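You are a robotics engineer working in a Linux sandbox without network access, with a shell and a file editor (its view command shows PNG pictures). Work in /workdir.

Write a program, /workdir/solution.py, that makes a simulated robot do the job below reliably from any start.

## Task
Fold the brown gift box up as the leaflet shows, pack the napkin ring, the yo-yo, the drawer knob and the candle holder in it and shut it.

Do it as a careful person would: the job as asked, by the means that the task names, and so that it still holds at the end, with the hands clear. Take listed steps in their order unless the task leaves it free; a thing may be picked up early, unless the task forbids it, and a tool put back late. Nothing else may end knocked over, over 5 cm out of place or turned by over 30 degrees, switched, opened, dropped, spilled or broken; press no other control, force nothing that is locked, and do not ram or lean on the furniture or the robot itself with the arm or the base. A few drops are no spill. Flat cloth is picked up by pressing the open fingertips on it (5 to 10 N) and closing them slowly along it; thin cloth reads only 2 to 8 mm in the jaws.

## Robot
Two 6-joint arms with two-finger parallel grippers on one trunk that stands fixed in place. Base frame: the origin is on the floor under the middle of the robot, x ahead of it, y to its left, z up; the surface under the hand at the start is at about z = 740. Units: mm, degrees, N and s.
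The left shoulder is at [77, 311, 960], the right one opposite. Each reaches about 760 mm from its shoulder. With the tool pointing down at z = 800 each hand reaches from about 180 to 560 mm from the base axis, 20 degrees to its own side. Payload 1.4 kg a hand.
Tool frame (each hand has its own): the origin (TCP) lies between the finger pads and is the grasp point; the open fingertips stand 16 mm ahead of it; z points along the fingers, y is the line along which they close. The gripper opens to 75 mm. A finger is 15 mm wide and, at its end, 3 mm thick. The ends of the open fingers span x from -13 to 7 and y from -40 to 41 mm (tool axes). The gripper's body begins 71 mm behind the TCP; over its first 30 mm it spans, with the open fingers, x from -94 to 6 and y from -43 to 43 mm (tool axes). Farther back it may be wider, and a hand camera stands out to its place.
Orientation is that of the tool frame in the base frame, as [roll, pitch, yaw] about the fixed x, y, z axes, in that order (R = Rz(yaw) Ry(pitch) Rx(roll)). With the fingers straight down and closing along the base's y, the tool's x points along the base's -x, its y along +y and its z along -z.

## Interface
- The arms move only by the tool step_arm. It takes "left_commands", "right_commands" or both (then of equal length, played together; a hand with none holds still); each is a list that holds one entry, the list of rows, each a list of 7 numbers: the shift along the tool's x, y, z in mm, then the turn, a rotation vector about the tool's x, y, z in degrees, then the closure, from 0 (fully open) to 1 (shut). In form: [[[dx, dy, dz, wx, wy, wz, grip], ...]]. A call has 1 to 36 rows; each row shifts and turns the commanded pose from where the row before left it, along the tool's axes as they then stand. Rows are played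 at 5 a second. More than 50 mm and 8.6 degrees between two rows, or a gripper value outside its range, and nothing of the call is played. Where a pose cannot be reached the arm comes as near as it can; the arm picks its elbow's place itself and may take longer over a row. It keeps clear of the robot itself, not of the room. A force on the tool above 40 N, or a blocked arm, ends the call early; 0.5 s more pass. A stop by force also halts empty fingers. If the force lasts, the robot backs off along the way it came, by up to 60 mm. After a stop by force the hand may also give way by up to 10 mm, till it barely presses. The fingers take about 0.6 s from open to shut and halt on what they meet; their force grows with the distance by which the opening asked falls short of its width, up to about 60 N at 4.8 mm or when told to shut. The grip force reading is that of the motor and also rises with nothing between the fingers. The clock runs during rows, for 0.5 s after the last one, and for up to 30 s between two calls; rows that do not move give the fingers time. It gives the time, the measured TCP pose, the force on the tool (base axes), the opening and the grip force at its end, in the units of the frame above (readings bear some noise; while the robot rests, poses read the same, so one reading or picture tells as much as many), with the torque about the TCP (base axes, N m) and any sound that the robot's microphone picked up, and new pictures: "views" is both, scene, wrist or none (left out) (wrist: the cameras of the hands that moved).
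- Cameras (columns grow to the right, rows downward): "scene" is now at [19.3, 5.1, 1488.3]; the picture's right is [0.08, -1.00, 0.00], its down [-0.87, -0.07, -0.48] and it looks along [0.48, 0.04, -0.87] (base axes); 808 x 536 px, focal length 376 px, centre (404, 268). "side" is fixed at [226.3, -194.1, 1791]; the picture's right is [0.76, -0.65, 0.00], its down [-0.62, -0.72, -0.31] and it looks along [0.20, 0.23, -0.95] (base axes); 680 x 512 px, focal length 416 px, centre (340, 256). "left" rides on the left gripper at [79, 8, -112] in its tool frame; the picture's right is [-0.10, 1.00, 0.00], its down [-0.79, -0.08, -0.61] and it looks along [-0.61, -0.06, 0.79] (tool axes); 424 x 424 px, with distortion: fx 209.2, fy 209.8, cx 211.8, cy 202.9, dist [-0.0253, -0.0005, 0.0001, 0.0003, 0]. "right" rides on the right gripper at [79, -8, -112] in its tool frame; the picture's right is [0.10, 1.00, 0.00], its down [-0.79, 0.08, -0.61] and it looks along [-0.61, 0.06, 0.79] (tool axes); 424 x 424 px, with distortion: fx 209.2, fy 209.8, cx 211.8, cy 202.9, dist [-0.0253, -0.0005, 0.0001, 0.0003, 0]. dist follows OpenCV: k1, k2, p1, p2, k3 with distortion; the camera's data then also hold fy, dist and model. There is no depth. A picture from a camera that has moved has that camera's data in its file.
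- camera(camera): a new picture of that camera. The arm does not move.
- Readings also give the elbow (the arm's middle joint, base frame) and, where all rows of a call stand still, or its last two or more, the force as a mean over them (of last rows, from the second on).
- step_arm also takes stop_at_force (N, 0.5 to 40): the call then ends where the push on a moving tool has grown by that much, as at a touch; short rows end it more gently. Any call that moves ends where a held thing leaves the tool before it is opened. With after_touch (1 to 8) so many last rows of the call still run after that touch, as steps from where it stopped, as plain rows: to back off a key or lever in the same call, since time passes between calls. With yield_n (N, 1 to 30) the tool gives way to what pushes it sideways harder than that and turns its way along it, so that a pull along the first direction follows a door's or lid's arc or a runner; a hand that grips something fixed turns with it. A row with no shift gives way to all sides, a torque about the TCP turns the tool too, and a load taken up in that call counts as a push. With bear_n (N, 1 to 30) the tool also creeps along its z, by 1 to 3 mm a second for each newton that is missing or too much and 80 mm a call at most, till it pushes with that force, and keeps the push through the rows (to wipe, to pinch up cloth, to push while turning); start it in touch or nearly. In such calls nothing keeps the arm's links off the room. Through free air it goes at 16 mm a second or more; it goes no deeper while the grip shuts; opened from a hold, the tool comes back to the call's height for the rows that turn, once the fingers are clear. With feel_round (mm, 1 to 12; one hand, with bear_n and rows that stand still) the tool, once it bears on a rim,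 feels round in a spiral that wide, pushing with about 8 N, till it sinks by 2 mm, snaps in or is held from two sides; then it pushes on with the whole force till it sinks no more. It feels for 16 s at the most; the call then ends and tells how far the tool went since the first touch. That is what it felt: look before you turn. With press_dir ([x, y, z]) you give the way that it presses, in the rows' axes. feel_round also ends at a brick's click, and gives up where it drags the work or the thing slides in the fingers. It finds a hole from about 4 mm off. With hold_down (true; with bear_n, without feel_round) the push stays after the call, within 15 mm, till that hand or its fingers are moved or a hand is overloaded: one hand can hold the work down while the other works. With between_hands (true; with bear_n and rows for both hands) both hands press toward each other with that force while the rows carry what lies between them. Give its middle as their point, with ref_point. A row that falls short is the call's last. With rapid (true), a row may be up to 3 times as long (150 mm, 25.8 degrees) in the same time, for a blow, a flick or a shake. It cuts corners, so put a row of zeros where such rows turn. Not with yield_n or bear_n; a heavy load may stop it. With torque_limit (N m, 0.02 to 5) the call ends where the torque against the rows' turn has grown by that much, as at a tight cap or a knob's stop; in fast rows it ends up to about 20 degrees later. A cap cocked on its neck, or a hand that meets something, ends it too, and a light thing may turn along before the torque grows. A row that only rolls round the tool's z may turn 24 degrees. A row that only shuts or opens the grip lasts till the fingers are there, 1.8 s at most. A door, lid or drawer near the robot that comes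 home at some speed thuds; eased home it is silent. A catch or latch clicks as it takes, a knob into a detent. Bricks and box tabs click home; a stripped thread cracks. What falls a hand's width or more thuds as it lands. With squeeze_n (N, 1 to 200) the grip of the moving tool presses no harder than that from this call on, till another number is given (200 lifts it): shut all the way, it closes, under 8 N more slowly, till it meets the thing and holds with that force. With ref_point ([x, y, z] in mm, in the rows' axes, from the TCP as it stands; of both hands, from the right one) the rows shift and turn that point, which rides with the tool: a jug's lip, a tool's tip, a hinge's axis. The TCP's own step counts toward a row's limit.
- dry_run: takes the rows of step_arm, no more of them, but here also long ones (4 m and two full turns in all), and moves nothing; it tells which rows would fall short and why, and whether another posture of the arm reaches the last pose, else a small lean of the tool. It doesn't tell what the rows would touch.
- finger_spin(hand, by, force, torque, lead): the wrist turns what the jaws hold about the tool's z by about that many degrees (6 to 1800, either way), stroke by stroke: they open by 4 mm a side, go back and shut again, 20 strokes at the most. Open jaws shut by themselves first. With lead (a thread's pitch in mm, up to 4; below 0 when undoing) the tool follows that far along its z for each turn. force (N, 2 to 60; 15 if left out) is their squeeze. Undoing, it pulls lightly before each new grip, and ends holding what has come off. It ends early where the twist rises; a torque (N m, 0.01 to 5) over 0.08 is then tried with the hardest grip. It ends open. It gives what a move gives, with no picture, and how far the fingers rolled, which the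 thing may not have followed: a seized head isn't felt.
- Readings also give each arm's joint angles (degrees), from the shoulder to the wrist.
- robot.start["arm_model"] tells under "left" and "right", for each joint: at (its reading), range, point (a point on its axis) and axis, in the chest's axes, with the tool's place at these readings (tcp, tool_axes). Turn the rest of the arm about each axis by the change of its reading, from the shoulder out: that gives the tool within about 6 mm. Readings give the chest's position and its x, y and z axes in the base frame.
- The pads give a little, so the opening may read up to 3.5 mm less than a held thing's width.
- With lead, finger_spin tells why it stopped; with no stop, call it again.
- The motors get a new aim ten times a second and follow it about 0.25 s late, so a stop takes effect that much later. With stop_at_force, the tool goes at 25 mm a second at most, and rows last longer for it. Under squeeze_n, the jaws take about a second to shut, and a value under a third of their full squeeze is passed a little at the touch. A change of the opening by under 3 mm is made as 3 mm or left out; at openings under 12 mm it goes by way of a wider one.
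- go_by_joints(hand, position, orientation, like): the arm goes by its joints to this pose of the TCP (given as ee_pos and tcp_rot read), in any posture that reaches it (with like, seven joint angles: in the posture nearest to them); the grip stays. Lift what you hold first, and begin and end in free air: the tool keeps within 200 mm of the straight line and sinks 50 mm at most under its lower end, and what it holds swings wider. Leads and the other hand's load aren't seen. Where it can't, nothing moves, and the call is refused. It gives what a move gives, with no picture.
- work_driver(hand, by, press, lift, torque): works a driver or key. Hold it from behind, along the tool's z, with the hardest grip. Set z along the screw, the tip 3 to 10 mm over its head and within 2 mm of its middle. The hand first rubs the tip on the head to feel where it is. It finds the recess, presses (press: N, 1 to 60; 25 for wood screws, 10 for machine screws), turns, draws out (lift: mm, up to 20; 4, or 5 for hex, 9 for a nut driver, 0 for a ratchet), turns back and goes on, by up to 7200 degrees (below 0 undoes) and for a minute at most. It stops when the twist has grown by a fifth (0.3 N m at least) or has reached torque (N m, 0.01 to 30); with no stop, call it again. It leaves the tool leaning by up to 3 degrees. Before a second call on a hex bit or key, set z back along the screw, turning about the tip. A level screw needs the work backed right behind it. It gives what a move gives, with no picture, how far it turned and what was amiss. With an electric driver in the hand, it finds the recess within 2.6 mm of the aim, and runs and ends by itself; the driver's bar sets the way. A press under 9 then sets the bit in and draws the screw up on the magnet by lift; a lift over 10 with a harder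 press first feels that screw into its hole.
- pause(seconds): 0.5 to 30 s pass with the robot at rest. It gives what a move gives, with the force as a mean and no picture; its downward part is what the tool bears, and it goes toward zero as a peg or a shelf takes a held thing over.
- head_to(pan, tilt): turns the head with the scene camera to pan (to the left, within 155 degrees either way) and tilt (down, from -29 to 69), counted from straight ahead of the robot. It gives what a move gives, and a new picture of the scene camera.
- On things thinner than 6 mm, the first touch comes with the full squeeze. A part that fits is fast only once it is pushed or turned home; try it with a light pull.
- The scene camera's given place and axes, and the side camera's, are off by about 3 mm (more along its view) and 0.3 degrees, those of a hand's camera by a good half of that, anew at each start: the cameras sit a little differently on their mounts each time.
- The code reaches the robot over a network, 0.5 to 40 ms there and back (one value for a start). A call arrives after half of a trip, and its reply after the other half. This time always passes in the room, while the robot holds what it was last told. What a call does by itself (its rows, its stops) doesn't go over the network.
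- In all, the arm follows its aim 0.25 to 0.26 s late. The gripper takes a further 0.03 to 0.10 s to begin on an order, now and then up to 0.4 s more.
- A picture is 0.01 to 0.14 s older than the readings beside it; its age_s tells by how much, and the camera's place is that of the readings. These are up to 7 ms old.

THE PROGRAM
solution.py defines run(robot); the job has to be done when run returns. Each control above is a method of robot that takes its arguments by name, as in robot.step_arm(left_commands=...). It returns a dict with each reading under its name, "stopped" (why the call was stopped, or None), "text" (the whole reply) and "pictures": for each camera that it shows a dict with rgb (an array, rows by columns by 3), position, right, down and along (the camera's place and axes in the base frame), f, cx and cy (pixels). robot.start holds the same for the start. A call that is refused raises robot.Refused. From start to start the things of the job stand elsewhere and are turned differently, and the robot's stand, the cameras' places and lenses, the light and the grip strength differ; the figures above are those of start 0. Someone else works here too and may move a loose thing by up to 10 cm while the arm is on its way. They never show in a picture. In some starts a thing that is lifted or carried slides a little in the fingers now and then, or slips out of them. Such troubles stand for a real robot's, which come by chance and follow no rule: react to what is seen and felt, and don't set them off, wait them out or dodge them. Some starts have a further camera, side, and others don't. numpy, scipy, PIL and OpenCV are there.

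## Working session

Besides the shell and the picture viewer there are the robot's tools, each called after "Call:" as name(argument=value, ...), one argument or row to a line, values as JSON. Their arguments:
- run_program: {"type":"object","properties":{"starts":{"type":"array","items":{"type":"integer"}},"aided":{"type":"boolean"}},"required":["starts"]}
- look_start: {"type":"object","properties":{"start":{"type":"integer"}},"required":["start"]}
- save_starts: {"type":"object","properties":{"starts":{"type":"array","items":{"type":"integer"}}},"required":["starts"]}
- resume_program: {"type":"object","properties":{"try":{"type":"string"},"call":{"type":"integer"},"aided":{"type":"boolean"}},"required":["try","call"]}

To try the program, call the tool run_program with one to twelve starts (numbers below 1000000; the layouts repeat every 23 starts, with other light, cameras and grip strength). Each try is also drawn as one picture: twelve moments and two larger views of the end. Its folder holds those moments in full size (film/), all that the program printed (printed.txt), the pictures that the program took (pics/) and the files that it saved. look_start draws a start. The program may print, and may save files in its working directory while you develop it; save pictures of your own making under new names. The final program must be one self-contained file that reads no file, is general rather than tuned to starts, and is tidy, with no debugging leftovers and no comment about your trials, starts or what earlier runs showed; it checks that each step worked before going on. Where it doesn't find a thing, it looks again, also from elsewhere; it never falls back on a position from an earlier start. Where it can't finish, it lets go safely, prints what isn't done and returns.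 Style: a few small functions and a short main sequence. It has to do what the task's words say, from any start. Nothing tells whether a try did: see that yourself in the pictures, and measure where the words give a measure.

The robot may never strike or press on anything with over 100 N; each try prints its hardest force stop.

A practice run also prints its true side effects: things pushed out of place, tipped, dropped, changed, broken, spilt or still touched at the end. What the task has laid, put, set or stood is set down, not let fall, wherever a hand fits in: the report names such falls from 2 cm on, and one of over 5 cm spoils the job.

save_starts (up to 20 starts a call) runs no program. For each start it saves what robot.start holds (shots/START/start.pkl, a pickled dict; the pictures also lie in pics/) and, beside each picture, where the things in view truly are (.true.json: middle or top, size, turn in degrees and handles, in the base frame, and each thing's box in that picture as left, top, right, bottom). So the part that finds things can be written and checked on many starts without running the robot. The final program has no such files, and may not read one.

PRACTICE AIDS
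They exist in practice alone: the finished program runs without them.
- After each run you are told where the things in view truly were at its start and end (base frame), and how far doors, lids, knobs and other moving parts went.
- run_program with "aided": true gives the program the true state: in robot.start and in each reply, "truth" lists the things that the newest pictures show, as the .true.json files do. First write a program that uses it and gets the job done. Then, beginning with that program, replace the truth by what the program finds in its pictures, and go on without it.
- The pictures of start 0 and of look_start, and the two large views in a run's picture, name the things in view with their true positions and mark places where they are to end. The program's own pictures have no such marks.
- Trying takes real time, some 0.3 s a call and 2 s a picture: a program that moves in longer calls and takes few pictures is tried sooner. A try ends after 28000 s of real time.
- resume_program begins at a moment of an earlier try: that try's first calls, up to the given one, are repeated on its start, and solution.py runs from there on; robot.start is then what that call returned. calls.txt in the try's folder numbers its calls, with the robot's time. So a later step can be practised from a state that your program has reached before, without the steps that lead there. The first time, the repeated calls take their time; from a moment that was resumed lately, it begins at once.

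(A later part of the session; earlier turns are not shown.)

View /workdir/v/a.png

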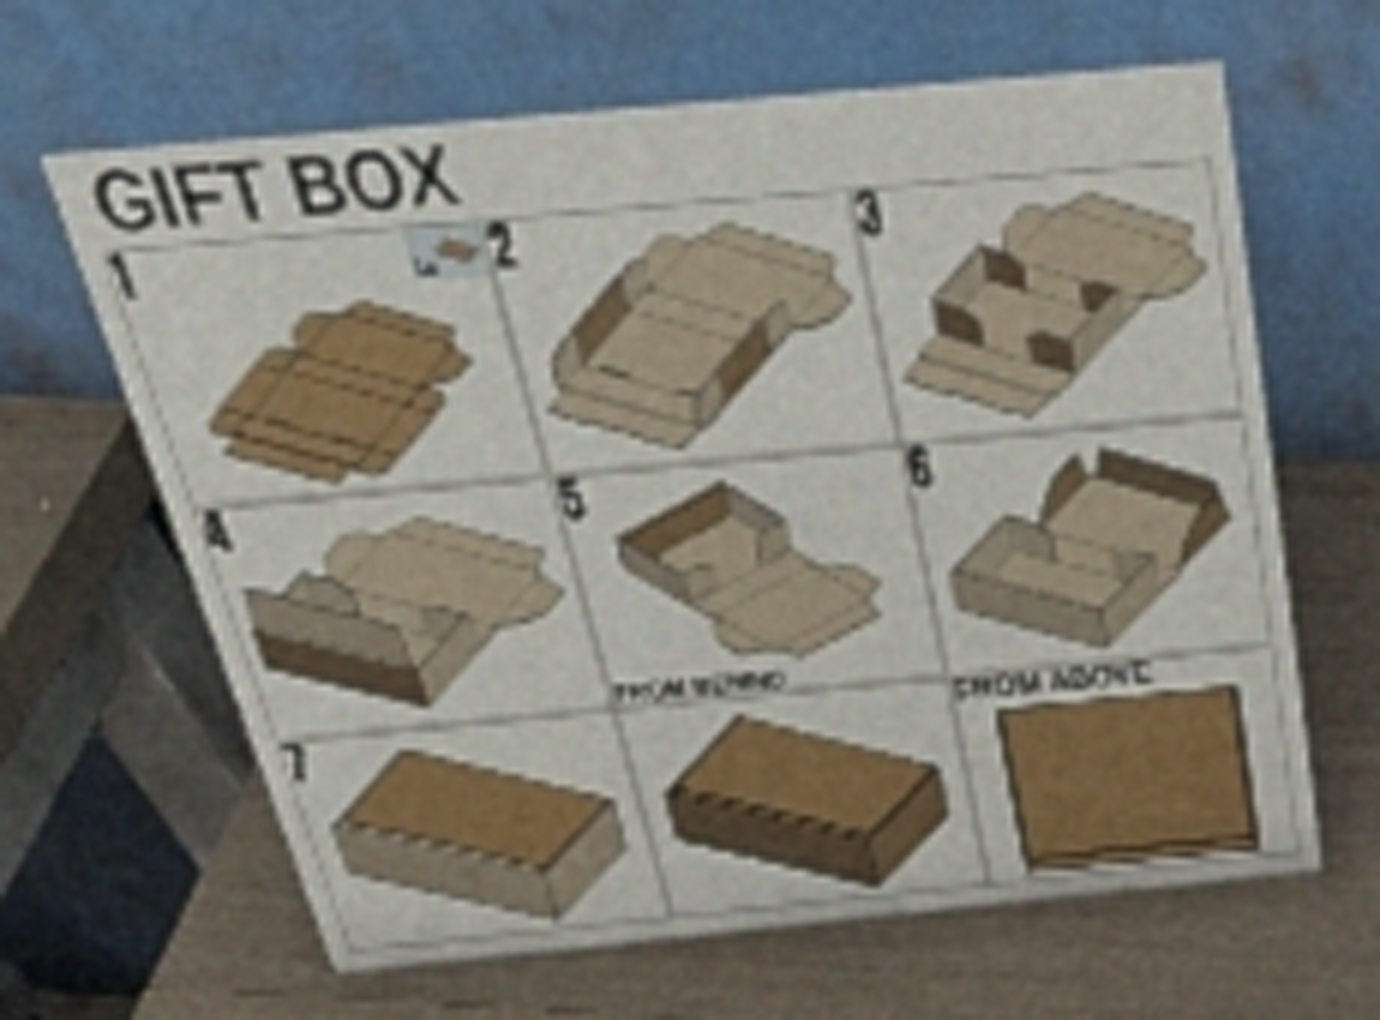

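View /workdir/v/b.png

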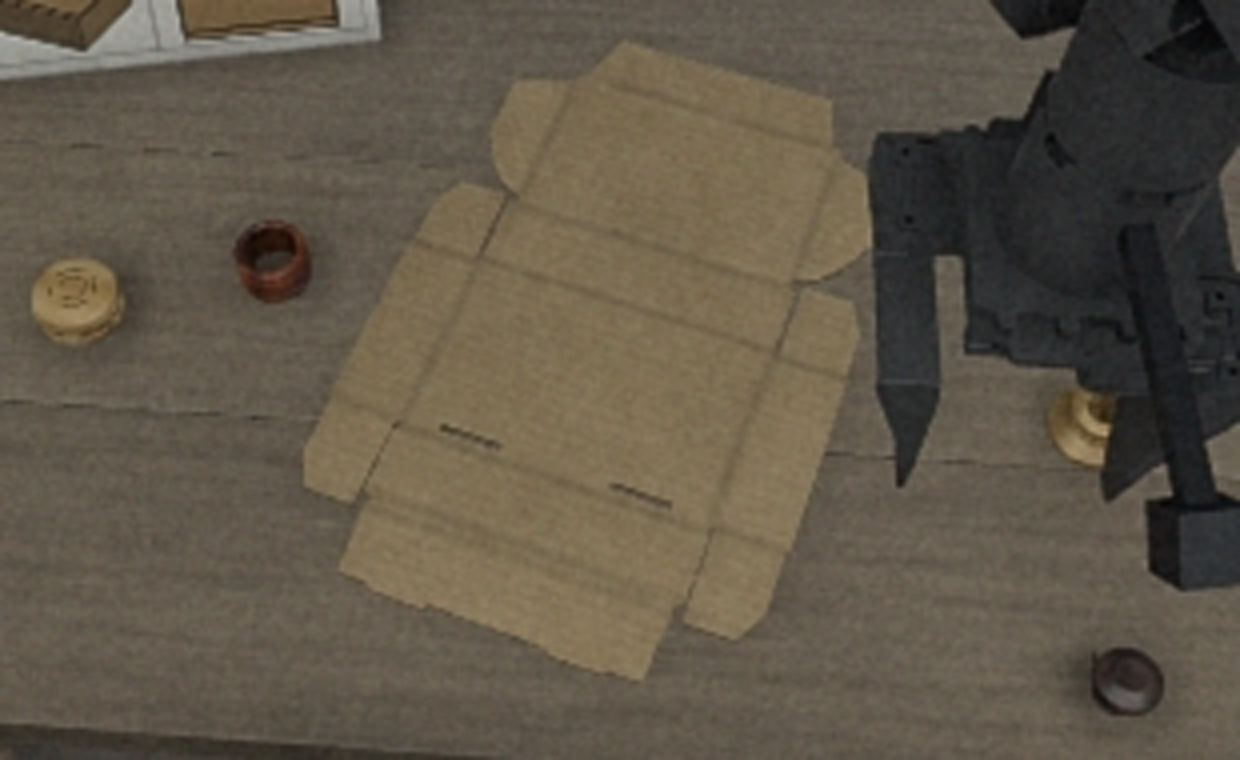

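View /workdir/v/all0.png

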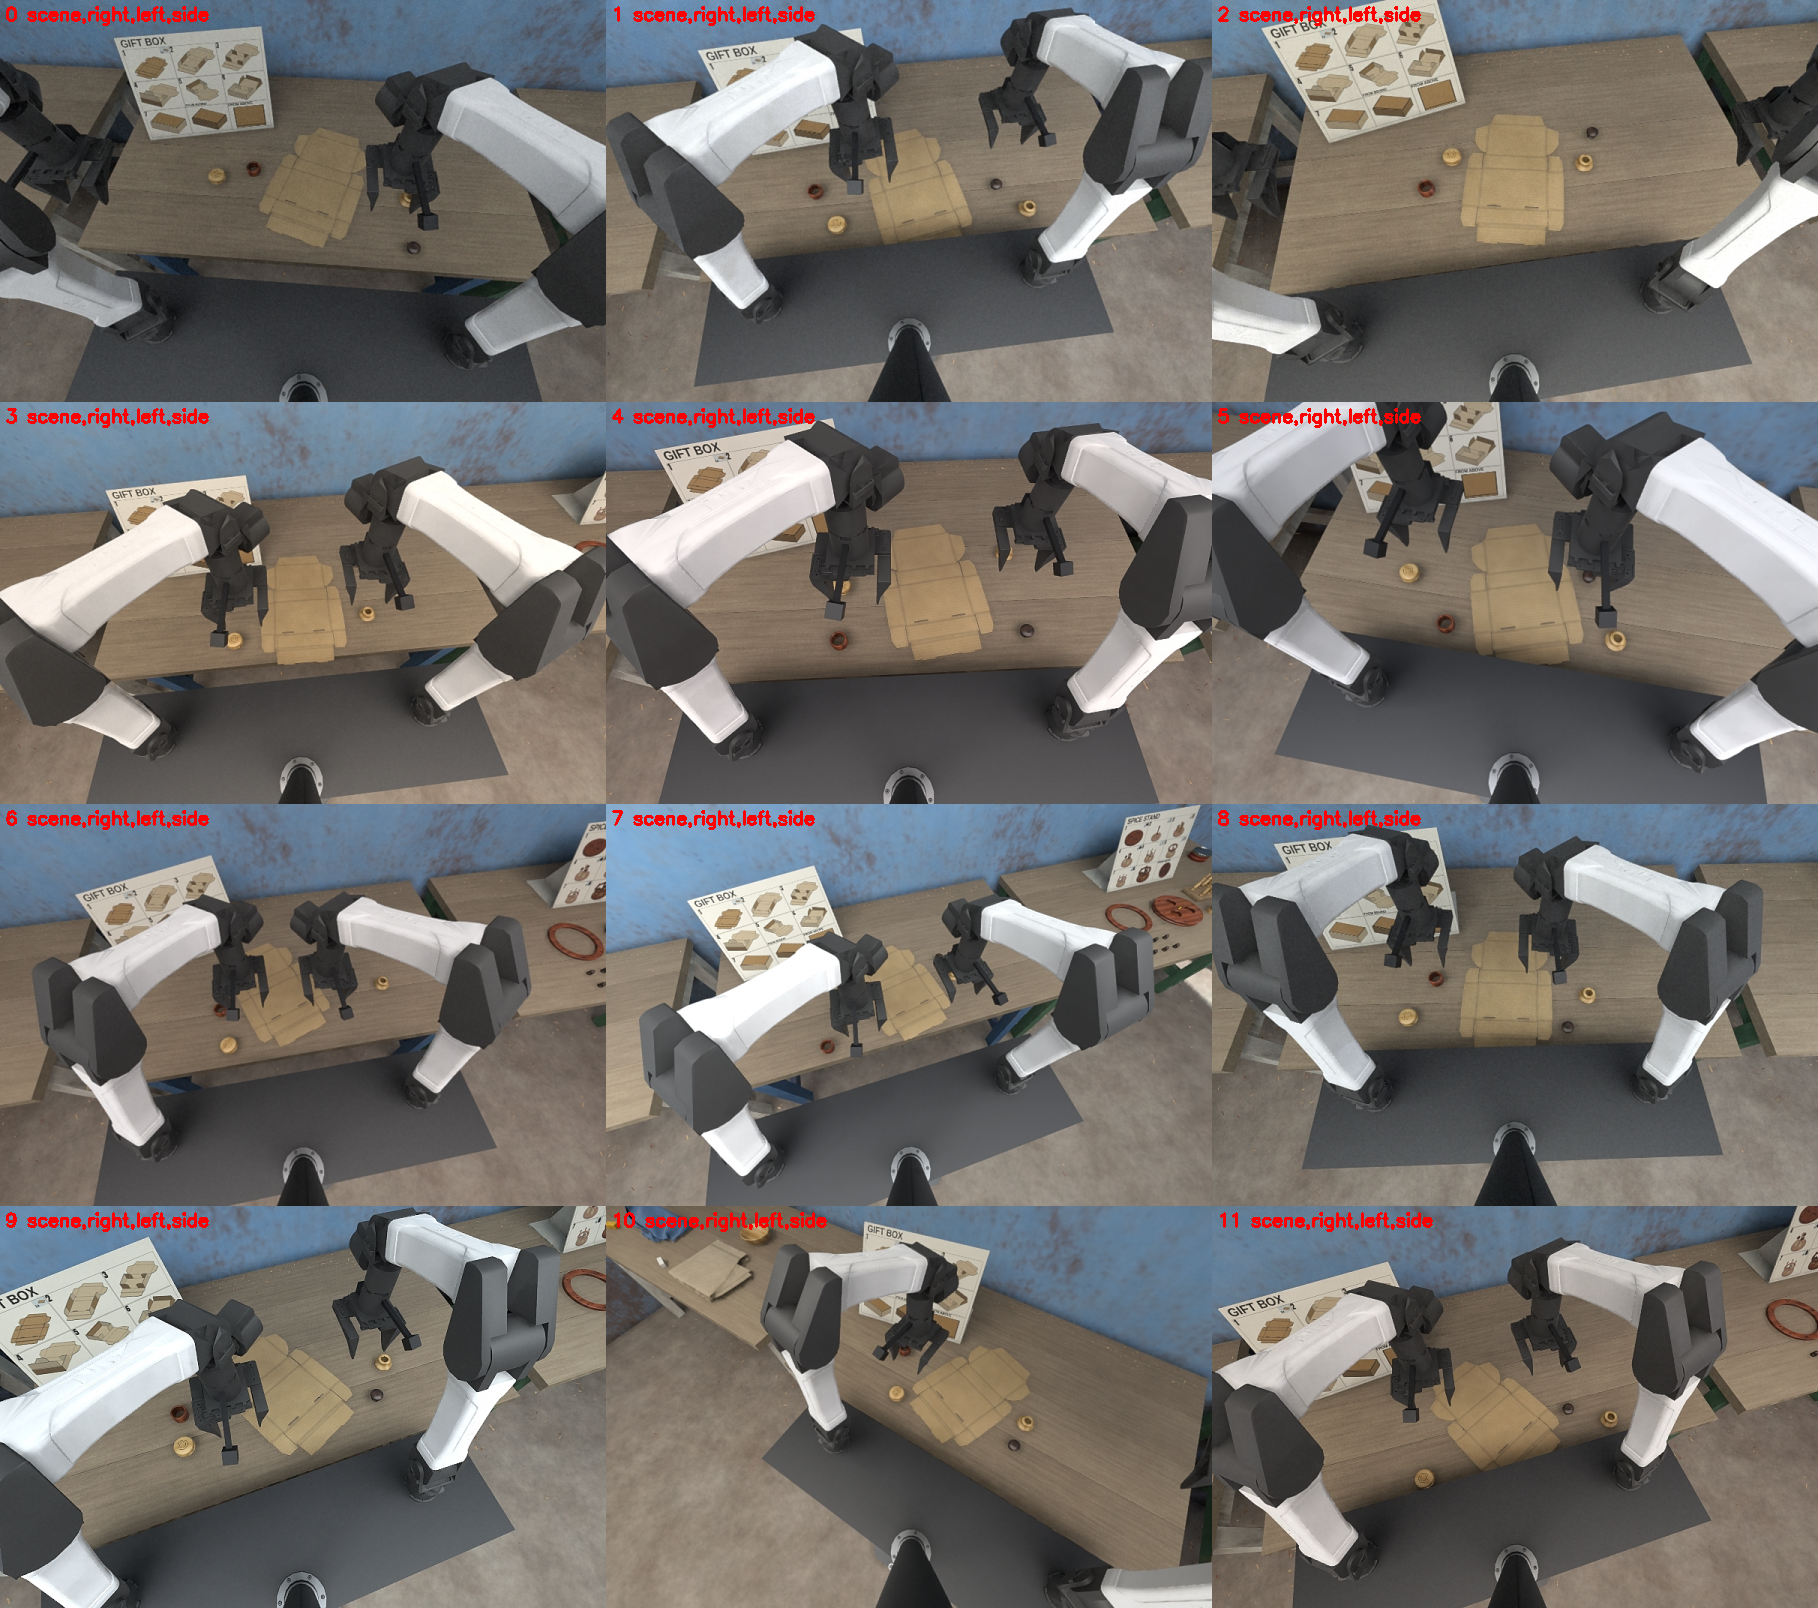

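View /workdir/v/all1.png

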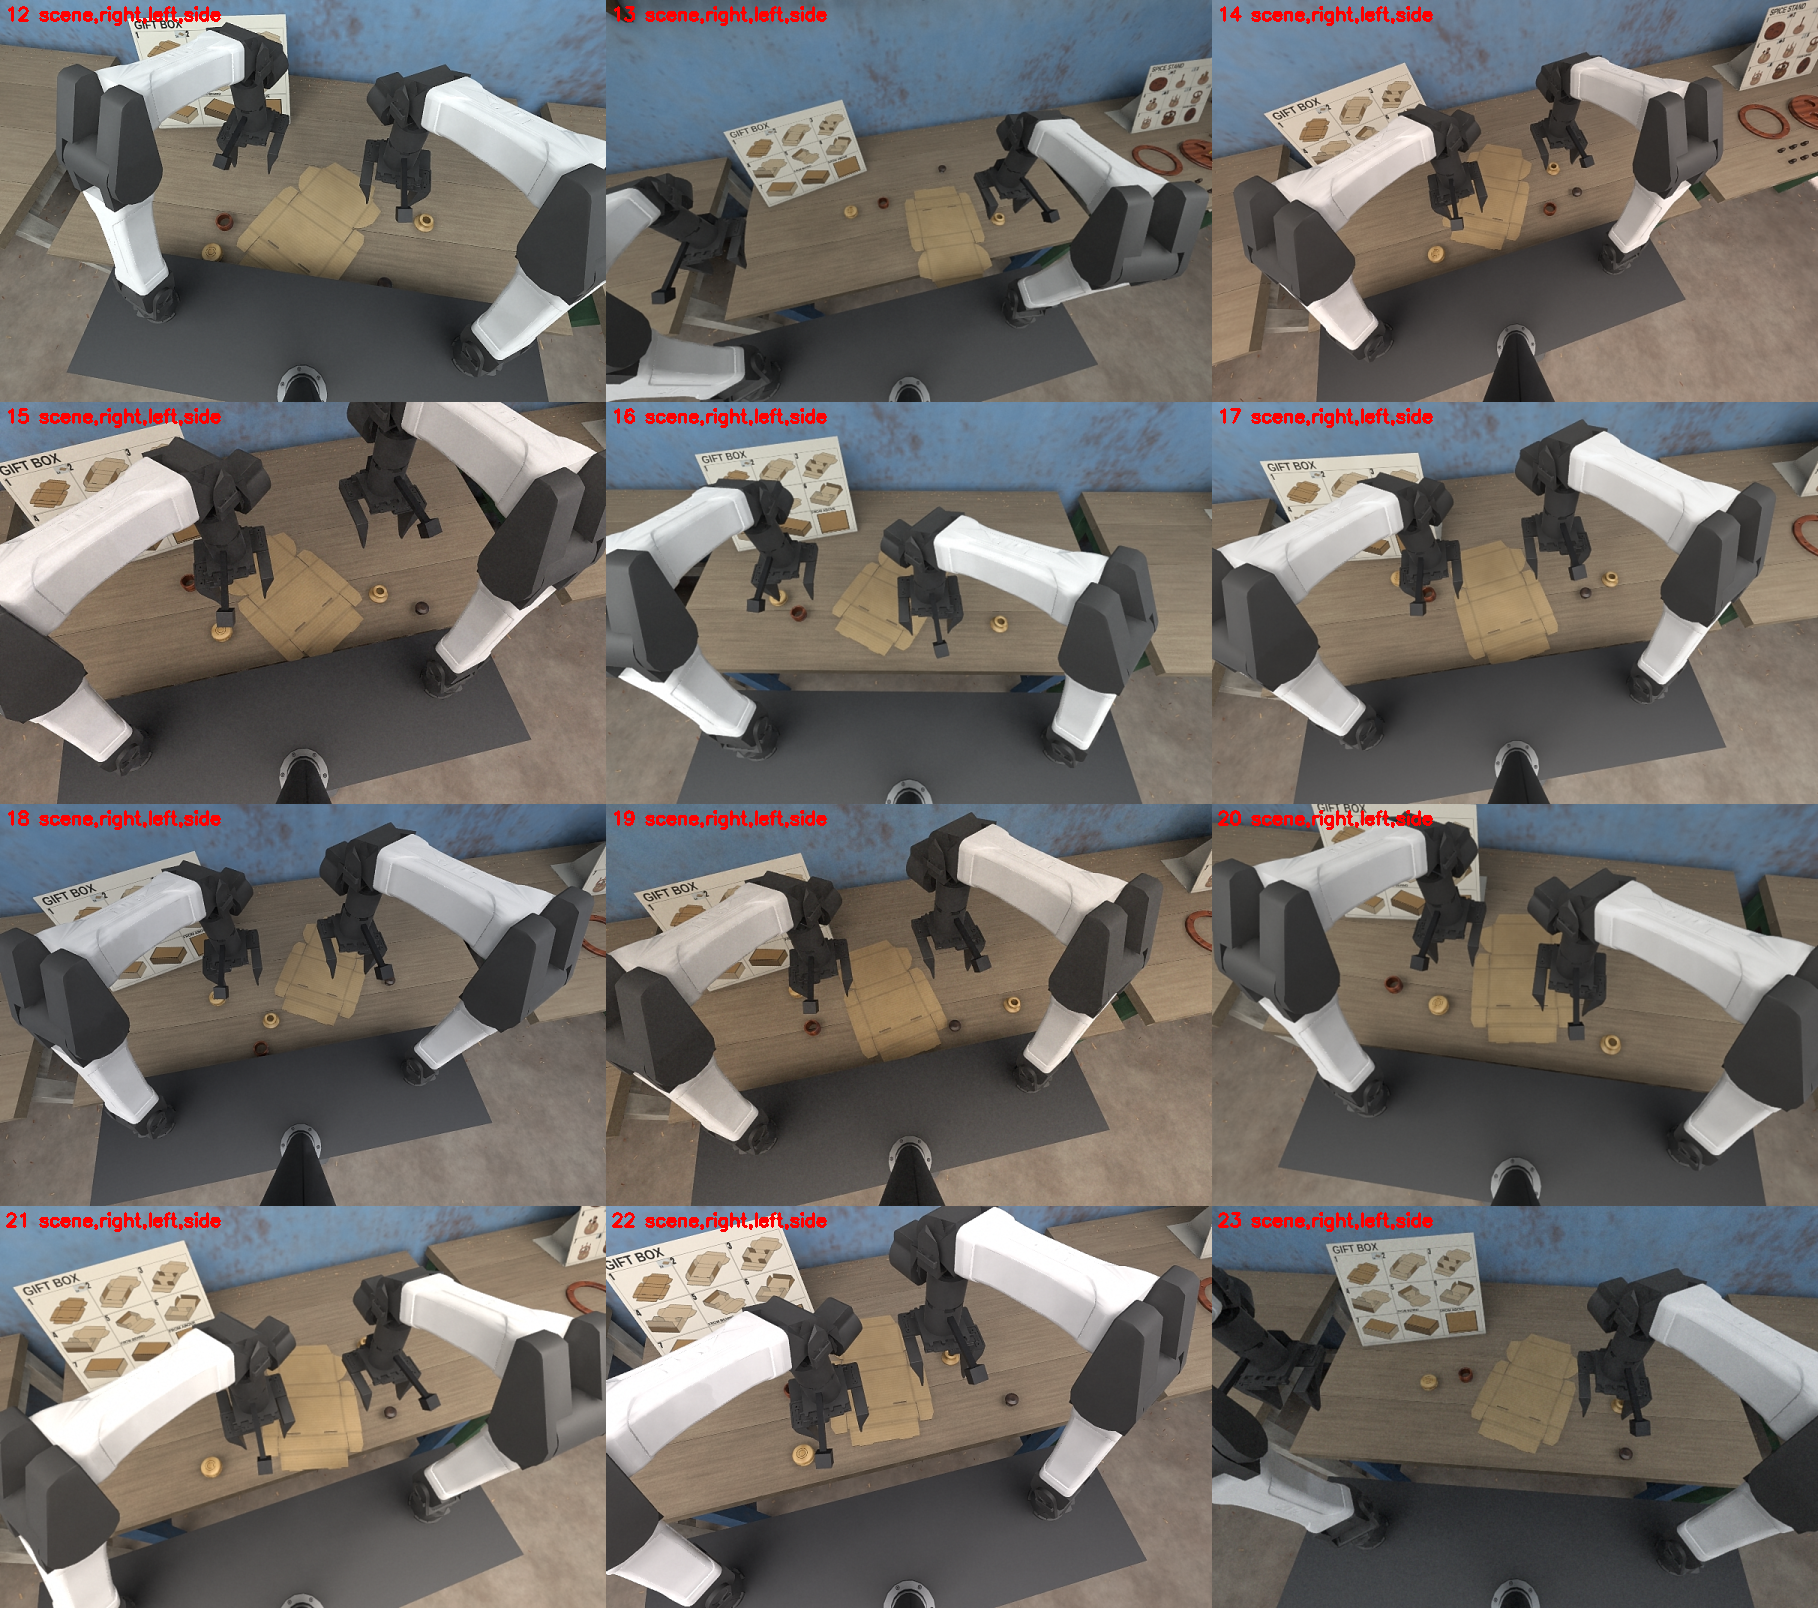

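```bash
cd /workdir; cat > stats.py <<'E'
import json,pickle,glob,numpy as np
allp={}
for s in range(23):
    T={}
    for f in glob.glob(f'shots/{s}/pics/*.true.json'):
        for t in json.load(open(f))['things']: T.setdefault(t['name'],t)
    d=pickle.load(open(f'shots/{s}/start.pkl','rb'))
    b=T['brown gift box']
    a=np.radians(b['yaw']); R=np.array([[np.cos(a),np.sin(a)],[-np.sin(a),np.cos(a)]])
    loc=lambda p:(R@(np.array(p[:2])-b['centre'][:2])).round(0)
    print(s,b['centre'],b['size'],b['yaw'],'|',' '.join(f"{n[:4]}{T[n]['centre'][:2]}{T[n]['size']}".replace('.0','').replace(' ','') for n in ['napkin ring','yo-yo','drawer knob','candle holder'] if n in T), [n for n in T if 'gift box' not in n and n not in ['napkin ring','yo-yo','drawer knob','candle holder']], d['pictures']['scene']['f'], d['pictures']['scene']['position'],d['chest position'])
    for n,t in T.items():
        if 'pivot' in t: allp.setdefault(n,[]).append((loc(t['centre']),loc(t['pivot']),R@np.array(t['axis'][:2]),loc(t['handles'][0]) if 'handles' in t else [0,0],t['shut_open']))
for n,v in allp.items():
    print(n,len(v),[np.mean([x[i] for x in v],0).round(1) for i in range(5)],np.std([x[0] for x in v],0).round(1))
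E
python3 stats.py
```

```text
0 [464.0, 7.0, 741.0] [183.0, 123.0, 3.0] -107.0 | napk[530,198][44,44,28] yo-y[494,307][51,51,28] draw[302,-273][35,35,27] cand[458,-277][52,52,26] [] 375.8 [  19.3    5.1 1488.3] [0.0, 0.1, 960.0]
1 [315.0, -69.0, 741.0] [183.0, 123.0, 3.0] -80.0 | napk[374,238][44,44,28] yo-y[262,174][51,51,28] draw[336,-310][35,35,27] cand[253,-388][52,52,26] [] 351.3 [  11.3   -6.1 1481.5] [0.1, -0.1, 960.1]
2 [397.0, -61.0, 741.0] [183.0, 123.0, 3.0] -101.0 | napk[423,174][44,44,28] yo-y[515,100][51,51,28] draw[543,-315][35,35,27] cand[448,-270][52,52,26] [] 407.2 [  14.5   -8.1 1484.3] [0.1, 0.1, 959.9]
3 [391.0, -45.0, 741.0] [183.0, 123.0, 3.0] -92.0 | napk[543,216][44,44,28] yo-y[321,174][51,51,28] draw[587,-268][35,35,27] cand[376,-261][52,52,26] [] 332.6 [  19.6   -7.2 1489. ] [0.1, -0.0, 960.1]
4 [392.0, -94.0, 741.0] [183.0, 123.0, 3.0] -83.0 | napk[282,159][44,44,28] yo-y[441,161][51,51,28] draw[285,-317][35,35,27] cand[534,-308][52,52,26] [] 409.7 [  16.6   -2.8 1485.7] [0.0, -0.0, 960.0]
5 [337.0, 38.0, 741.0] [183.0, 123.0, 3.0] -73.0 | napk[250,224][44,44,28] yo-y[374,356][51,51,28] draw[444,-117][35,35,27] cand[281,-197][52,52,26] [] 413.1 [  12.4   10.1 1482.8] [-0.0, -0.1, 960.1]
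6 [452.0, -10.0, 741.0] [183.0, 123.0, 3.0] -70.0 | napk[436,200][44,44,28] yo-y[306,176][51,51,28] draw[434,-240][35,35,27] cand[449,-374][52,52,26] [] 324.3 [  17.5  -11.1 1487.4] [0.1, 0.1, 960.1]
7 [462.0, -139.0, 741.0] [183.0, 123.0, 3.0] -79.0 | napk[344,166][44,44,28] yo-y[488,110][51,51,28] draw[591,-323][35,35,27] cand[499,-349][52,52,26] [] 309.9 [  16.8  -19.5 1488.6] [-0.0, 0.0, 960.2]
8 [331.0, 11.0, 741.0] [183.0, 123.0, 3.0] -94.0 | napk[407,230][44,44,28] yo-y[282,300][51,51,28] draw[238,-162][35,35,27] cand[342,-235][52,52,26] [] 352.1 [  11.6   -1.7 1481.5] [0.1, -0.0, 960.0]
9 [408.0, -135.0, 741.0] [183.0, 123.0, 3.0] -64.0 | napk[454,169][44,44,28] yo-y[358,172][51,51,28] draw[327,-356][35,35,27] cand[425,-428][52,52,26] [] 402.9 [  13.3  -21.7 1486.1] [0.0, 0.0, 960.1]
10 [418.0, 91.0, 741.0] [183.0, 123.0, 3.0] -111.0 | napk[473,356][44,44,28] yo-y[306,279][51,51,28] draw[349,-119][35,35,27] cand[442,-123][52,52,26] [] 330.6 [   5.1   33.  1484.1] [-0.1, 0.1, 960.0]
11 [311.0, -63.0, 741.0] [183.0, 123.0, 3.0] -62.0 | napk[501,224][44,44,28] yo-y[214,181][51,51,28] draw[299,-266][35,35,27] cand[237,-376][52,52,26] [] 352.4 [  12.7  -16.9 1484.3] [-0.1, 0.1, 959.9]
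12 [280.0, 52.0, 741.0] [183.0, 123.0, 3.0] -119.0 | napk[295,262][44,44,28] yo-y[206,269][51,51,28] draw[192,-165][35,35,27] cand[376,-268][52,52,26] [] 398.1 [  16.9    9.5 1486.7] [0.0, -0.1, 960.0]
13 [426.0, -241.0, 741.0] [183.0, 123.0, 3.0] 86.0 | napk[550,-31][44,44,28] yo-y[536,98][51,51,28] draw[673,-316][35,35,27] cand[380,-446][52,52,26] [] 302.1 [  24.4  -16.3 1495.9] [0.1, -0.1, 960.0]
14 [387.0, -31.0, 741.0] [183.0, 123.0, 3.0] -119.0 | napk[293,-229][44,44,28] yo-y[253,168][51,51,28] draw[326,-345][35,35,27] cand[450,-303][52,52,26] [] 309.8 [  13.7  -18.4 1485.6] [0.0, -0.1, 960.1]
15 [348.0, -73.0, 741.0] [183.0, 123.0, 3.0] -58.0 | napk[460,213][44,44,28] yo-y[300,140][51,51,28] draw[253,-382][35,35,27] cand[321,-287][52,52,26] [] 398.6 [  12.8  -12.3 1483.5] [0.1, -0.1, 959.9]
16 [463.0, 74.0, 741.0] [183.0, 123.0, 3.0] -118.0 | napk[412,336][44,44,28] yo-y[466,410][51,51,28] draw[401,-128][35,35,27] cand[386,-265][52,52,26] [] 368.7 [2.1000e+01 1.0000e-01 1.4899e+03] [-0.0, -0.2, 960.0]
17 [348.0, -22.0, 741.0] [183.0, 123.0, 3.0] -79.0 | napk[430,202][44,44,28] yo-y[501,291][51,51,28] draw[362,-276][35,35,27] cand[403,-370][52,52,26] [] 358.3 [  15.1   -9.1 1485. ] [-0.1, -0.1, 959.9]
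18 [424.0, -158.0, 741.0] [183.0, 123.0, 3.0] -120.0 | napk[210,73][44,44,28] yo-y[400,191][51,51,28] draw[363,-372][35,35,27] cand[297,33][52,52,26] [] 331.8 [  12.3  -10.8 1482.8] [0.1, -0.0, 960.1]
19 [347.0, -32.0, 741.0] [183.0, 123.0, 3.0] -79.0 | napk[329,215][44,44,28] yo-y[467,254][51,51,28] draw[250,-196][35,35,27] cand[285,-392][52,52,26] [] 349.7 [  13.2  -12.1 1483.8] [0.1, 0.1, 960.1]
20 [410.0, 46.0, 741.0] [183.0, 123.0, 3.0] -82.0 | napk[365,392][44,44,28] yo-y[322,256][51,51,28] draw[495,-138][35,35,27] cand[278,-195][52,52,26] [] 408.6 [  14.2    8.4 1484. ] [0.0, 0.1, 959.9]
21 [390.0, -171.0, 741.0] [183.0, 123.0, 3.0] -105.0 | napk[578,11][44,44,28] yo-y[322,119][51,51,28] draw[320,-382][35,35,27] cand[575,-422][52,52,26] [] 397.9 [  16.9  -21.2 1489.3] [-0.1, -0.1, 960.0]
22 [462.0, -42.0, 741.0] [183.0, 123.0, 3.0] -94.0 | napk[504,182][44,44,28] yo-y[315,172][51,51,28] draw[332,-376][35,35,27] cand[510,-264][52,52,26] [] 419.7 [  15.7  -15.3 1486.6] [0.2, 0.1, 960.1]
brown gift box right front ear 20 [array([114. , -86.7]), array([114.8, -58.3]), array([-1., -0.]), array([ 109.7, -109.2]), array([90.,  0.])] [0.7 0.7]
brown gift box right side 21 [array([114.,  -0.]), array([91.5,  0. ]), array([-0., -1.]), array([0., 0.]), array([90.,  0.])] [0.6 0.7]
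brown gift box wall top 20 [array([ 1.0e-01, -1.1e+02]), array([   0. , -106.6]), array([-1., -0.]), array([0., 0.]), array([90.,  0.])] [0.7 0.2]
brown gift box inner wall 19 [array([-1.000e-01, -1.354e+02]), array([  -0.2, -113.4]), array([-1., -0.]), array([  -0.2, -149.6]), array([90.,  0.])] [1.  0.5]
brown gift box front wall 22 [array([  0. , -84.5]), array([ -0. , -61.6]), array([-1.,  0.]), array([0., 0.]), array([90.,  0.])] [0.6 0.5]
brown gift box right back ear 15 [array([113.8,  83.5]), array([114.7,  58.1]), array([1., 0.]), array([109.7, 102.7]), array([90.,  0.])] [0.7 0.7]
brown gift box back wall 21 [array([ 0. , 84.3]), array([ 0.1, 61.6]), array([ 1., -0.]), array([0., 0.]), array([90.,  0.])] [0.8 0.5]
brown gift box right lid wing 6 [array([103.8, 166.2]), array([ 87.2, 163.3]), array([-0., -1.]), array([116.3, 176. ]), array([90.,  0.])] [0.7 0.7]
brown gift box left front ear 22 [array([-113.9,  -86.6]), array([-114.8,  -58. ]), array([-1.,  0.]), array([-104.8, -109. ]), array([90.,  0.])] [0.7 0.6]
brown gift box left side 22 [array([-114.1,    0. ]), array([-91.5,   0. ]), array([0., 1.]), array([0., 0.]), array([90.,  0.])] [0.5 0.7]
brown gift box left back ear 19 [array([-113.8,   83.5]), array([-114.6,   58.1]), array([ 1., -0.]), array([-104.6,  102.8]), array([90.,  0.])] [0.8 0.7]
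brown gift box left lid wing 10 [array([-103.1,  166.1]), array([-86.6, 163.3]), array([0., 1.]), array([-115.6,  176.3]), array([90.,  0.])] [1.  0.5]
brown gift box lid 3 [array([  1. , 163.3]), array([  0.3, 106.3]), array([ 1., -0.]), array([0., 0.]), array([90.,  0.])] [0.8 0.5]
brown gift box lid flap 1 [array([  1., 238.]), array([  2., 220.]), array([ 1., -0.]), array([  2., 249.]), array([90.,  0.])] [0. 0.]
```

```bash
cd /workdir; pip list 2>/dev/null | head -40; which gcc g++; python3 - <<'E'
import pickle,numpy as np
from scipy.spatial.transform import Rotation as Ro
np.set_printoptions(precision=2,suppress=True,linewidth=200)
for s in [0,1,5]:
  d=pickle.load(open(f'shots/{s}/start.pkl','rb'))
  for h in ['left','right']:
    m=d['arm_model'][h]
    P=np.array(m['point']);A=np.array(m['axis']);q=np.array(m['at']);tcp=np.array(m['tcp']);T=np.array(m['tool_axes']).T
    tgt=np.array([0,0,0,90,0,90,0.])
    for j in [6,5,4,3,1,0]:
        R=Ro.from_rotvec(A[j]/np.linalg.norm(A[j])*np.radians(tgt[j]-q[j])).as_matrix()
        for k in range(j+1,7):
            P[k]=P[j]+R@(P[k]-P[j]);A[k]=R@A[k]
        tcp=P[j]+R@(tcp-P[j]);T=R@T
    print(s,h,P[[0,1,3,4,5,6]].tolist().__repr__()[:0],np.round(P[[0,1,3,4,5,6]],1).tolist(),np.round(A[[0,1,3,4,5,6]],2).tolist(),tcp,np.round(T.T,3).tolist())
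E
```

```text
0 left  [[60.0, 300.0, -40.9], [80.0, 300.0, 0.0], [80.0, 300.0, 264.0], [325.0, 300.0, 324.0], [398.9, 300.0, 363.5], [434.3, 300.0, 324.0]] [[0.0, 0.0, -1.0], [-0.0, 1.0, 0.0], [-0.0, 1.0, -0.0], [-0.0, 1.0, -0.0], [-0.0, -0.0, 1.0], [-1.0, -0.0, -0.0]] [565.23 300.04 279.98] [[0.0, -0.0, -1.0], [-0.0, 1.0, -0.0], [1.0, 0.0, 0.0]]
0 right  [[60.0, -300.0, -40.9], [80.0, -299.9, 0.0], [80.0, -299.9, 264.0], [325.0, -299.9, 324.0], [399.0, -300.0, 363.5], [434.3, -300.0, 324.0]] [[0.0, 0.0, 1.0], [0.0, 1.0, 0.0], [0.0, 1.0, 0.0], [0.0, 1.0, 0.0], [-0.0, 0.0, -1.0], [1.0, -0.0, -0.0]] [ 565.35 -299.98  280.05] [[-0.0, -0.0, -1.0], [-0.0, 1.0, 0.0], [1.0, -0.0, -0.0]]
1 left  [[60.0, 300.0, -40.9], [80.0, 300.0, 0.0], [80.0, 300.0, 264.0], [325.0, 300.0, 324.0], [399.0, 300.0, 363.5], [434.3, 300.0, 324.0]] [[0.0, 0.0, -1.0], [0.0, 1.0, 0.0], [0.0, 1.0, 0.0], [0.0, 1.0, 0.0], [-0.0, 0.0, 1.0], [-1.0, 0.0, -0.0]] [565.29 299.99 280.02] [[0.0, 0.0, -1.0], [-0.0, 1.0, 0.0], [1.0, -0.0, 0.0]]
1 right  [[60.0, -300.0, -40.9], [80.0, -300.0, 0.0], [80.0, -299.9, 264.0], [325.1, -300.0, 324.0], [399.1, -300.0, 363.5], [434.4, -300.0, 323.9]] [[0.0, 0.0, 1.0], [-0.0, 1.0, 0.0], [-0.0, 1.0, 0.0], [-0.0, 1.0, 0.0], [-0.0, -0.0, -1.0], [1.0, 0.0, -0.0]] [ 565.34 -299.96  279.93] [[-0.0, -0.0, -1.0], [-0.0, 1.0, -0.0], [1.0, 0.0, -0.0]]
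5 left  [[60.0, 300.0, -40.9], [80.0, 299.9, 0.0], [80.0, 300.0, 264.1], [325.0, 300.0, 324.1], [399.0, 300.0, 363.5], [434.3, 300.1, 324.0]] [[0.0, 0.0, -1.0], [-0.0, 1.0, 0.0], [-0.0, 1.0, -0.0], [-0.0, 1.0, -0.0], [0.0, 0.0, 1.0], [-1.0, 0.0, -0.0]] [565.32 299.96 280.05] [[-0.0, 0.0, -1.0], [0.0, 1.0, 0.0], [1.0, -0.0, 0.0]]
5 right  [[60.0, -300.0, -40.9], [80.0, -299.9, 0.0], [80.0, -300.0, 264.0], [325.0, -300.0, 324.0], [399.1, -300.0, 363.5], [434.4, -300.0, 324.0]] [[0.0, 0.0, 1.0], [0.0, 1.0, 0.0], [0.0, 1.0, -0.0], [0.0, 1.0, 0.0], [-0.0, 0.0, -1.0], [1.0, 0.0, -0.0]] [ 565.34 -300.05  280.06] [[-0.0, -0.0, -1.0], [0.0, 1.0, -0.0], [1.0, 0.0, -0.0]]which: no gcc in (/usr/local/sbin:/usr/local/bin:/usr/sbin:/usr/bin:/sbin:/bin)
which: no g++ in (/usr/local/sbin:/usr/local/bin:/usr/sbin:/usr/bin:/sbin:/bin)
```

```bash
cd /workdir; mkdir -p dev; cat > dev/kin.py <<'E'
import numpy as np
from scipy.spatial.transform import Rotation as Ro
np.set_printoptions(precision=1,suppress=True,linewidth=200)
def rot(ax,deg):
    ax={'x':(1,0,0),'y':(0,1,0),'z':(0,0,1)}[ax] if isinstance(ax,str) else ax
    ax=np.asarray(ax,float); return Ro.from_rotvec(ax/np.linalg.norm(ax)*np.radians(deg)).as_matrix()
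DOWN=np.diag([-1.,1,-1])
SIDE={'left':1,'right':-1}
def ik(hand,p,R):
    """joint angles (6) and smallest margin in degrees; None if out of reach"""
    s=SIDE[hand]
    W=p-44*R[:,0]-166.3*R[:,2]
    d=W-np.array([60,300*s,960.])
    az=np.degrees(np.arctan2(d[1],d[0]))
    L=rot('z',-az)@R
    z=L[:,2]
    side=np.degrees(np.arcsin(np.clip(z[1],-1,1)))
    pit=np.degrees(np.arctan2(-z[2],z[0]))
    M=(rot('y',pit)@rot('z',side)).T@L
    roll=np.degrees(np.arctan2(M[1,0],-M[2,0]))
    r=np.hypot(d[0],d[1])-20-74*np.cos(np.radians(pit)); h=d[2]+74*np.sin(np.radians(pit))
    D=np.hypot(r,h); a=264;b=np.hypot(245,60)
    if D>=a+b: return None,-(D-a-b)-10
    q2=90-np.degrees(np.arctan2(h,r))-np.degrees(np.arccos((a*a+D*D-b*b)/(2*a*D)))
    inner=np.degrees(np.arccos((a*a+b*b-D*D)/(2*a*b)))
    q3=90+(90+np.degrees(np.arctan2(60,245)))-inner
    q4=pit-q2-(q3-90)
    q=np.array([-s*az,q2,q3,q4,90+s*side,-s*roll])
    lo=np.array([-148,-88,2,-88,2,-118]);hi=np.array([173,118,175,88,178,118])
    return q,min((q-lo).min(),(hi-q).min(),q3-13.8)
if __name__=='__main__':
    import pickle
    for s in [0,1,7]:
        d=pickle.load(open(f'shots/{s}/start.pkl','rb'))
        for h in SIDE:
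            print(ik(h,np.array(d[h+'_ee_pos']),Ro.from_euler('xyz',d[h+'_tcp_rot'],degrees=True).as_matrix()),d[h+'_joint angles'])
E
python3 dev/kin.py
cat > dev/lib0.py <<'E'
import cv2, pickle
class Rig:
    def __init__(s,robot):
        s.r=robot; s.last=robot.start
        s.cmd={h:s.pose(h) for h in SIDE}; s.grip={h:0. for h in SIDE}; s.n=0
    def pose(s,h):
        return np.array(s.last[h+'_ee_pos']),Ro.from_euler('xyz',s.last[h+'_tcp_rot'],degrees=True).as_matrix()
    def rows(s,h,pts,v=40,w=8):
        p,R=s.cmd[h]; rows=[]
        for pt in pts:
            p1=np.array(pt[0],float);R1=pt[1]
            if len(pt)>2: s.grip[h]=pt[2]
            rv=Ro.from_matrix(R.T@R1).as_rotvec(degrees=True)
            n=max(1,int(np.ceil(max(np.linalg.norm(p1-p)/v,np.linalg.norm(rv)/w))))
            dR=Ro.from_rotvec(rv/n,degrees=True).as_matrix(); dp=(p1-p)/n
            for i in range(n):
                rows.append([*map(float,R.T@dp),*map(float,rv/n),float(s.grip[h])]); R=R@dR
            p,R=p1,R1
        s.cmd[h]=(p,R)
        return rows
    def go(s,left=None,right=None,v=40,w=8,hold=0,**kw):
        rr={h:s.rows(h,pts,v,w) for h,pts in (('left',left),('right',right)) if pts}
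        n=max(map(len,rr.values()))+hold
        for h in rr: rr[h]+= [[0,0,0,0,0,0,s.grip[h]]]*(n-len(rr[h]))
        for i in range(0,n,36):
            s.last=s.r.step_arm(**{h+'_commands':[x[i:i+36]] for h,x in rr.items()},**kw)
            if s.last['stopped']: print('STOP',s.last['stopped']); break
        for h in rr: s.rep(h)
        return s.last
    def rep(s,h):
        p,R=s.pose(h); pc,Rc=s.cmd[h]
        print(f"t={s.last['clock']:.1f}",h,'at',p,'err',p-pc,Ro.from_matrix(R@Rc.T).as_rotvec(degrees=True),'F',s.last[h+'_wrist_force'],'w',s.last[h+'_gripper_width'])
    def snap(s,*cams):
        out=[]
        for c in cams:
            r=s.r.camera(camera=c); out.append(r)
            pickle.dump(r,open(f'snap{s.n:03d}_{c}.pkl','wb'))
        s.n+=1
        return out
E
cat > dev/e1.py <<'E'
def run(robot):
    g=Rig(robot)
    print({k:v for k,v in robot.start.items() if k in('truth',)})
    r=g.go(right=[([330,-120,900],DOWN)]); print(r['text']); print(r.keys())
    g.go(right=[([330,-120,900],DOWN)],hold=2)
    g.go(right=[([330,-120,900],DOWN)],hold=2)
    g.go(right=[([330,-120,895],DOWN)],hold=2)
    g.go(right=[([330,-120,890],DOWN)],hold=2)
    g.go(right=[([330,-120,900],DOWN)],hold=2)
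    g.go(right=[([335,-120,900],DOWN)],hold=2)
    g.go(right=[([340,-120,900],DOWN)],hold=2)
    g.go(right=[([340,-115,900],DOWN)],hold=2)
    g.go(right=[([340,-110,900],DOWN)],hold=2)
    g.snap('right','scene')
    g.go(right=[([400,-60,830],DOWN,1)],hold=2)
    g.snap('right','scene')
    g.go(left=[([450,220,950],rot('y',-40)@DOWN)],hold=2)
    g.snap('left')
    g.go(left=[([350,200,950],rot('z',-90)@rot('y',-30)@DOWN)],right=[([350,-30,900],DOWN,0)],hold=2)
    g.snap('left','scene')
    g.go(right=[([350,-30,900],DOWN,1)],hold=2)
    g.snap('left')
    g.go(right=[([350,-30,900],rot('z',90)@DOWN,1)],hold=2)
    g.snap('left','right','scene')
    g.go(right=[([350,-30,900],rot('z',90)@DOWN,0)],hold=2)
    g.snap('left','right','scene')
E
cat > mk.sh <<'E'
#!/bin/bash
# usage: mk.sh files...
cd /workdir; (sed '/^if __name__/,$d' dev/kin.py; cat "$@") > solution.py; python3 -m py_compile solution.py
E
chmod +x mk.sh; ./mk.sh dev/lib0.py dev/e1.py
```

```text
(array([-32.4,   5. ,  95.1,  79.7,  90.3, -31.9]), np.float64(8.283000325909825)) [-32.4, 4.9, 0.0, 95.2, 79.7, 90.2, -31.9]
(array([27.5,  9.6, 91.8, 78.5, 89.4, 27.2]), np.float64(9.48691331745242)) [27.5, 9.6, 0.0, 91.8, 78.5, 89.3, 27.2]
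(array([45.6, 20. , 77.6, 82. , 89.4, 45.1]), np.float64(6.026808949124117)) [45.7, 19.9, 0.0, 77.6, 82.0, 89.4, 45.2]
(array([ 2.5, 15.6, 93.4, 70.7, 89.2,  2.4]), np.float64(17.291060939448656)) [2.5, 15.7, 0.0, 93.4, 70.7, 89.2, 2.3]
(array([47.2, 22.4, 83.8, 73.2, 90.4, 46.5]), np.float64(14.827430361764911)) [47.1, 22.4, 0.0, 83.8, 73.1, 90.4, 46.5]
(array([  7.7,   2.3, 109.1,  68.4,  90. ,   7.5]), np.float64(19.60028044776736)) [7.6, 2.3, 0.0, 109.1, 68.4, 90.0, 7.5]
```

Call:
run_program(
  starts=[2],
  aided=true,
)

```text
start 2: the program ran to its end; ended at 27 s after 30 calls; force stops 0; side effects: none; picture: runs/003_start2/film.png
truly, at the start (base frame, mm): brown gift box middle [397.0, -61.0, 741.0], turned -101.0 degrees; napkin ring middle [423.0, 174.0, 754.0], turned -96.0 degrees; brown gift box inside top [399.0, -61.0, 743.0], turned -101.0 degrees; yo-yo middle [515.0, 100.0, 754.0], turned -94.0 degrees; drawer knob middle [543.0, -315.0, 753.0], turned -135.0 degrees; candle holder middle [448.0, -270.0, 753.0], turned 28.0 degrees; brown gift box left front ear middle [334.0, 67.0, 741.0], turned to -0.0 degrees (shut 90.0, open 0.0)
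truly, at the end (base frame, mm): brown gift box middle [397.0, -61.0, 741.0], turned -101.0 degrees; napkin ring middle [423.0, 174.0, 754.0], turned -96.0 degrees; brown gift box inside top [399.0, -61.0, 743.0], turned -101.0 degrees; yo-yo middle [515.0, 100.0, 754.0], turned -94.0 degrees; drawer knob middle [543.0, -315.0, 753.0], turned -135.0 degrees; candle holder middle [448.0, -270.0, 753.0], turned 28.0 degrees; brown gift box front wall middle [314.0, -45.0, 741.0], turned to -0.0 degrees (shut 90.0, open 0.0); brown gift box wall top middle [289.0, -40.0, 741.0], turned to -0.0 degrees (shut 90.0, open 0.0); brown gift box inner wall middle [264.0, -35.0, 741.0], turned to 0.0 degrees (shut 90.0, open 0.0); brown gift box left front ear middle [334.0, 67.0, 741.0], turned to -0.0 degrees (shut 90.0, open 0.0); brown gift box left side middle [419.0, 51.0, 741.0], turned to 0.0 degrees (shut 90.0, open 0.0); brown gift box right front ear middle [290.0, -156.0, 741.0], turned to -0.0 degrees (shut 90.0, open 0.0); brown gift box back wall middle [480.0, -77.0, 741.0], turned to -0.0 degrees (shut 90.0, open 0.0); brown gift box right side middle [376.0, -173.0, 741.0], turned to 0.0 degrees (shut 90.0, open 0.0); brown gift box left back ear middle [501.0, 35.0, 741.0], turned to 0.0 degrees (shut 90.0, open 0.0); brown gift box right back ear middle [458.0, -189.0, 741.0], turned to 0.0 degrees (shut 90.0, open 0.0)
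truly, parts that move: brown gift box left front ear turns from 90 (shut) to 0 (open) degrees: -0 at the start, -0 to -0 on the way, -0 at the end; brown gift box right front ear turns from 90 (shut) to 0 (open) degrees: -0 at the start, -0 to -0 on the way, -0 at the end; brown gift box right side turns from 90 (shut) to 0 (open) degrees: 0 at the start, 0 to 0 on the way, 0 at the end; brown gift box front wall turns from 90 (shut) to 0 (open) degrees: -0 at the start, -0 to -0 on the way, -0 at the end; brown gift box wall top turns from 90 (shut) to 0 (open) degrees: -0 at the start, -0 to -0 on the way, -0 at the end; brown gift box inner wall turns from 90 (shut) to 0 (open) degrees: 0 at the start, 0 to 0 on the way, 0 at the end; brown gift box right back ear turns from 90 (shut) to 0 (open) degrees: 0 at the start, 0 to 0 on the way, 0 at the end; brown gift box back wall turns from 90 (shut) to 0 (open) degrees: -0 at the start, -0 to -0 on the way, -0 at the end
ht_wrist_force: [-2.7, -0.8, -0.8]
right_ft_torque: [-0.03, 0.05, 0.07]
right_gripper_width: 75.0
right_finger_force: 0.1
right_joint angles: [29.2, 20.7, 0.0, 98.4, 61.0, 89.6, 27.7]
right_elbow: [158.9, -245.1, 1207.0]
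right joints allow a turn about the tool's z of: [90.0, -150.0]
chest position: [0.1, 0.2, 959.9]
chest axes: [[1.0, 0.0, 0.0], [0.0, 1.0, 0.0], [0.0, 0.0, 1.0]]
head pan, tilt: [-7.6, 64.7]
dict_keys(['stopped', 'text', 'clock', 'left_ee_pos', 'left_tcp_rot', 'left_wrist_force', 'left_ft_torque', 'left_gripper_width', 'left_finger_force', 'left_joint angles', 'left_elbow', 'right_ee_pos', 'right_tcp_rot', 'right_wrist_force', 'right_ft_torque', 'right_gripper_width', 'right_finger_force', 'right_joint angles', 'right_elbow', "right joints allow a turn about the tool's z of", 'chest position', 'chest axes', 'head pan, tilt', 'truth', 'pictures'])
t=4.1 right at [ 326.4 -123.6  900.4] err [-3.6 -3.6  0.4] [0.4 0.2 0.3] F [-2.9, -2.0, -1.5] w 75.0
t=5.2 right at [ 326.5 -123.5  900.4] err [-3.5 -3.5  0.4] [0.4 0.2 0.3] F [-2.7, -1.5, -0.2] w 75.0
t=6.3 right at [ 327.7 -122.5  898.7] err [-2.3 -2.5  3.7] [0.5 0.  0.2] F [-1.5, -1.1, 0.2] w 75.0
t=7.5 right at [ 330.2 -121.3  896.9] err [ 0.2 -1.3  6.9] [ 0.7 -0.4  0.2] F [-1.7, -0.6, 0.5] w 75.0
t=8.6 right at [ 328.1 -122.6  898.9] err [-1.9 -2.6 -1.1] [0.3 0.2 0.2] F [-2.1, -2.0, 0.4] w 75.0
t=9.7 right at [ 332.6 -120.8  900.6] err [-2.4 -0.8  0.6] [ 0.6 -0.2  0.1] F [-2.0, -1.7, -0.3] w 75.0
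t=10.8 right at [ 336.3 -119.6  901.3] err [-3.7  0.4  1.3] [ 0.6 -0.2  0. ] F [-3.2, -1.2, -0.9] w 75.0
t=11.9 right at [ 337.8 -116.8  901.2] err [-2.2 -1.8  1.2] [ 0.6 -0.2  0.2] F [-3.6, -2.4, -0.1] w 75.0
t=13.0 right at [ 338.6 -113.3  900.9] err [-1.4 -3.3  0.9] [ 0.6 -0.2  0. ] F [-2.5, -1.4, -0.8] w 75.0
t=14.6 right at [395.7 -64.3 834.8] err [-4.3 -4.3  4.8] [0.3 0.3 0.2] F [-3.8, -3.0, 0.7] w 0.0
t=16.9 left at [451.3 219.9 958.9] err [ 1.3 -0.1  8.9] [-0.1 -0.4 -0.7] F [-0.2, 1.0, 1.4] w 75.0
t=20.2 left at [348.  204.2 949.1] err [-2.   4.2 -0.9] [ 0.5 -0.2  0.9] F [-2.8, 0.1, -0.5] w 75.0
t=20.2 right at [346.4 -35.2 887.9] err [ -3.6  -5.2 -12.1] [-0.9  1.5  0. ] F [0.6, -1.3, -0.9] w 74.5
t=21.8 right at [346.4 -35.1 888.2] err [ -3.6  -5.1 -11.8] [-0.9  1.4  0.1] F [0.2, -0.9, -0.4] w 0.0
t=25.1 right at [350.5 -31.9 890.7] err [ 0.5 -1.9 -9.3] [-0.9  1.1 -1.1] F [2.7, 2.3, 0.4] w 0.0
t=26.9 right at [350.4 -31.9 890.8] err [ 0.4 -1.9 -9.2] [-0.9  1.1 -0.9] F [1.2, 0.0, 0.4] w 74.7
```

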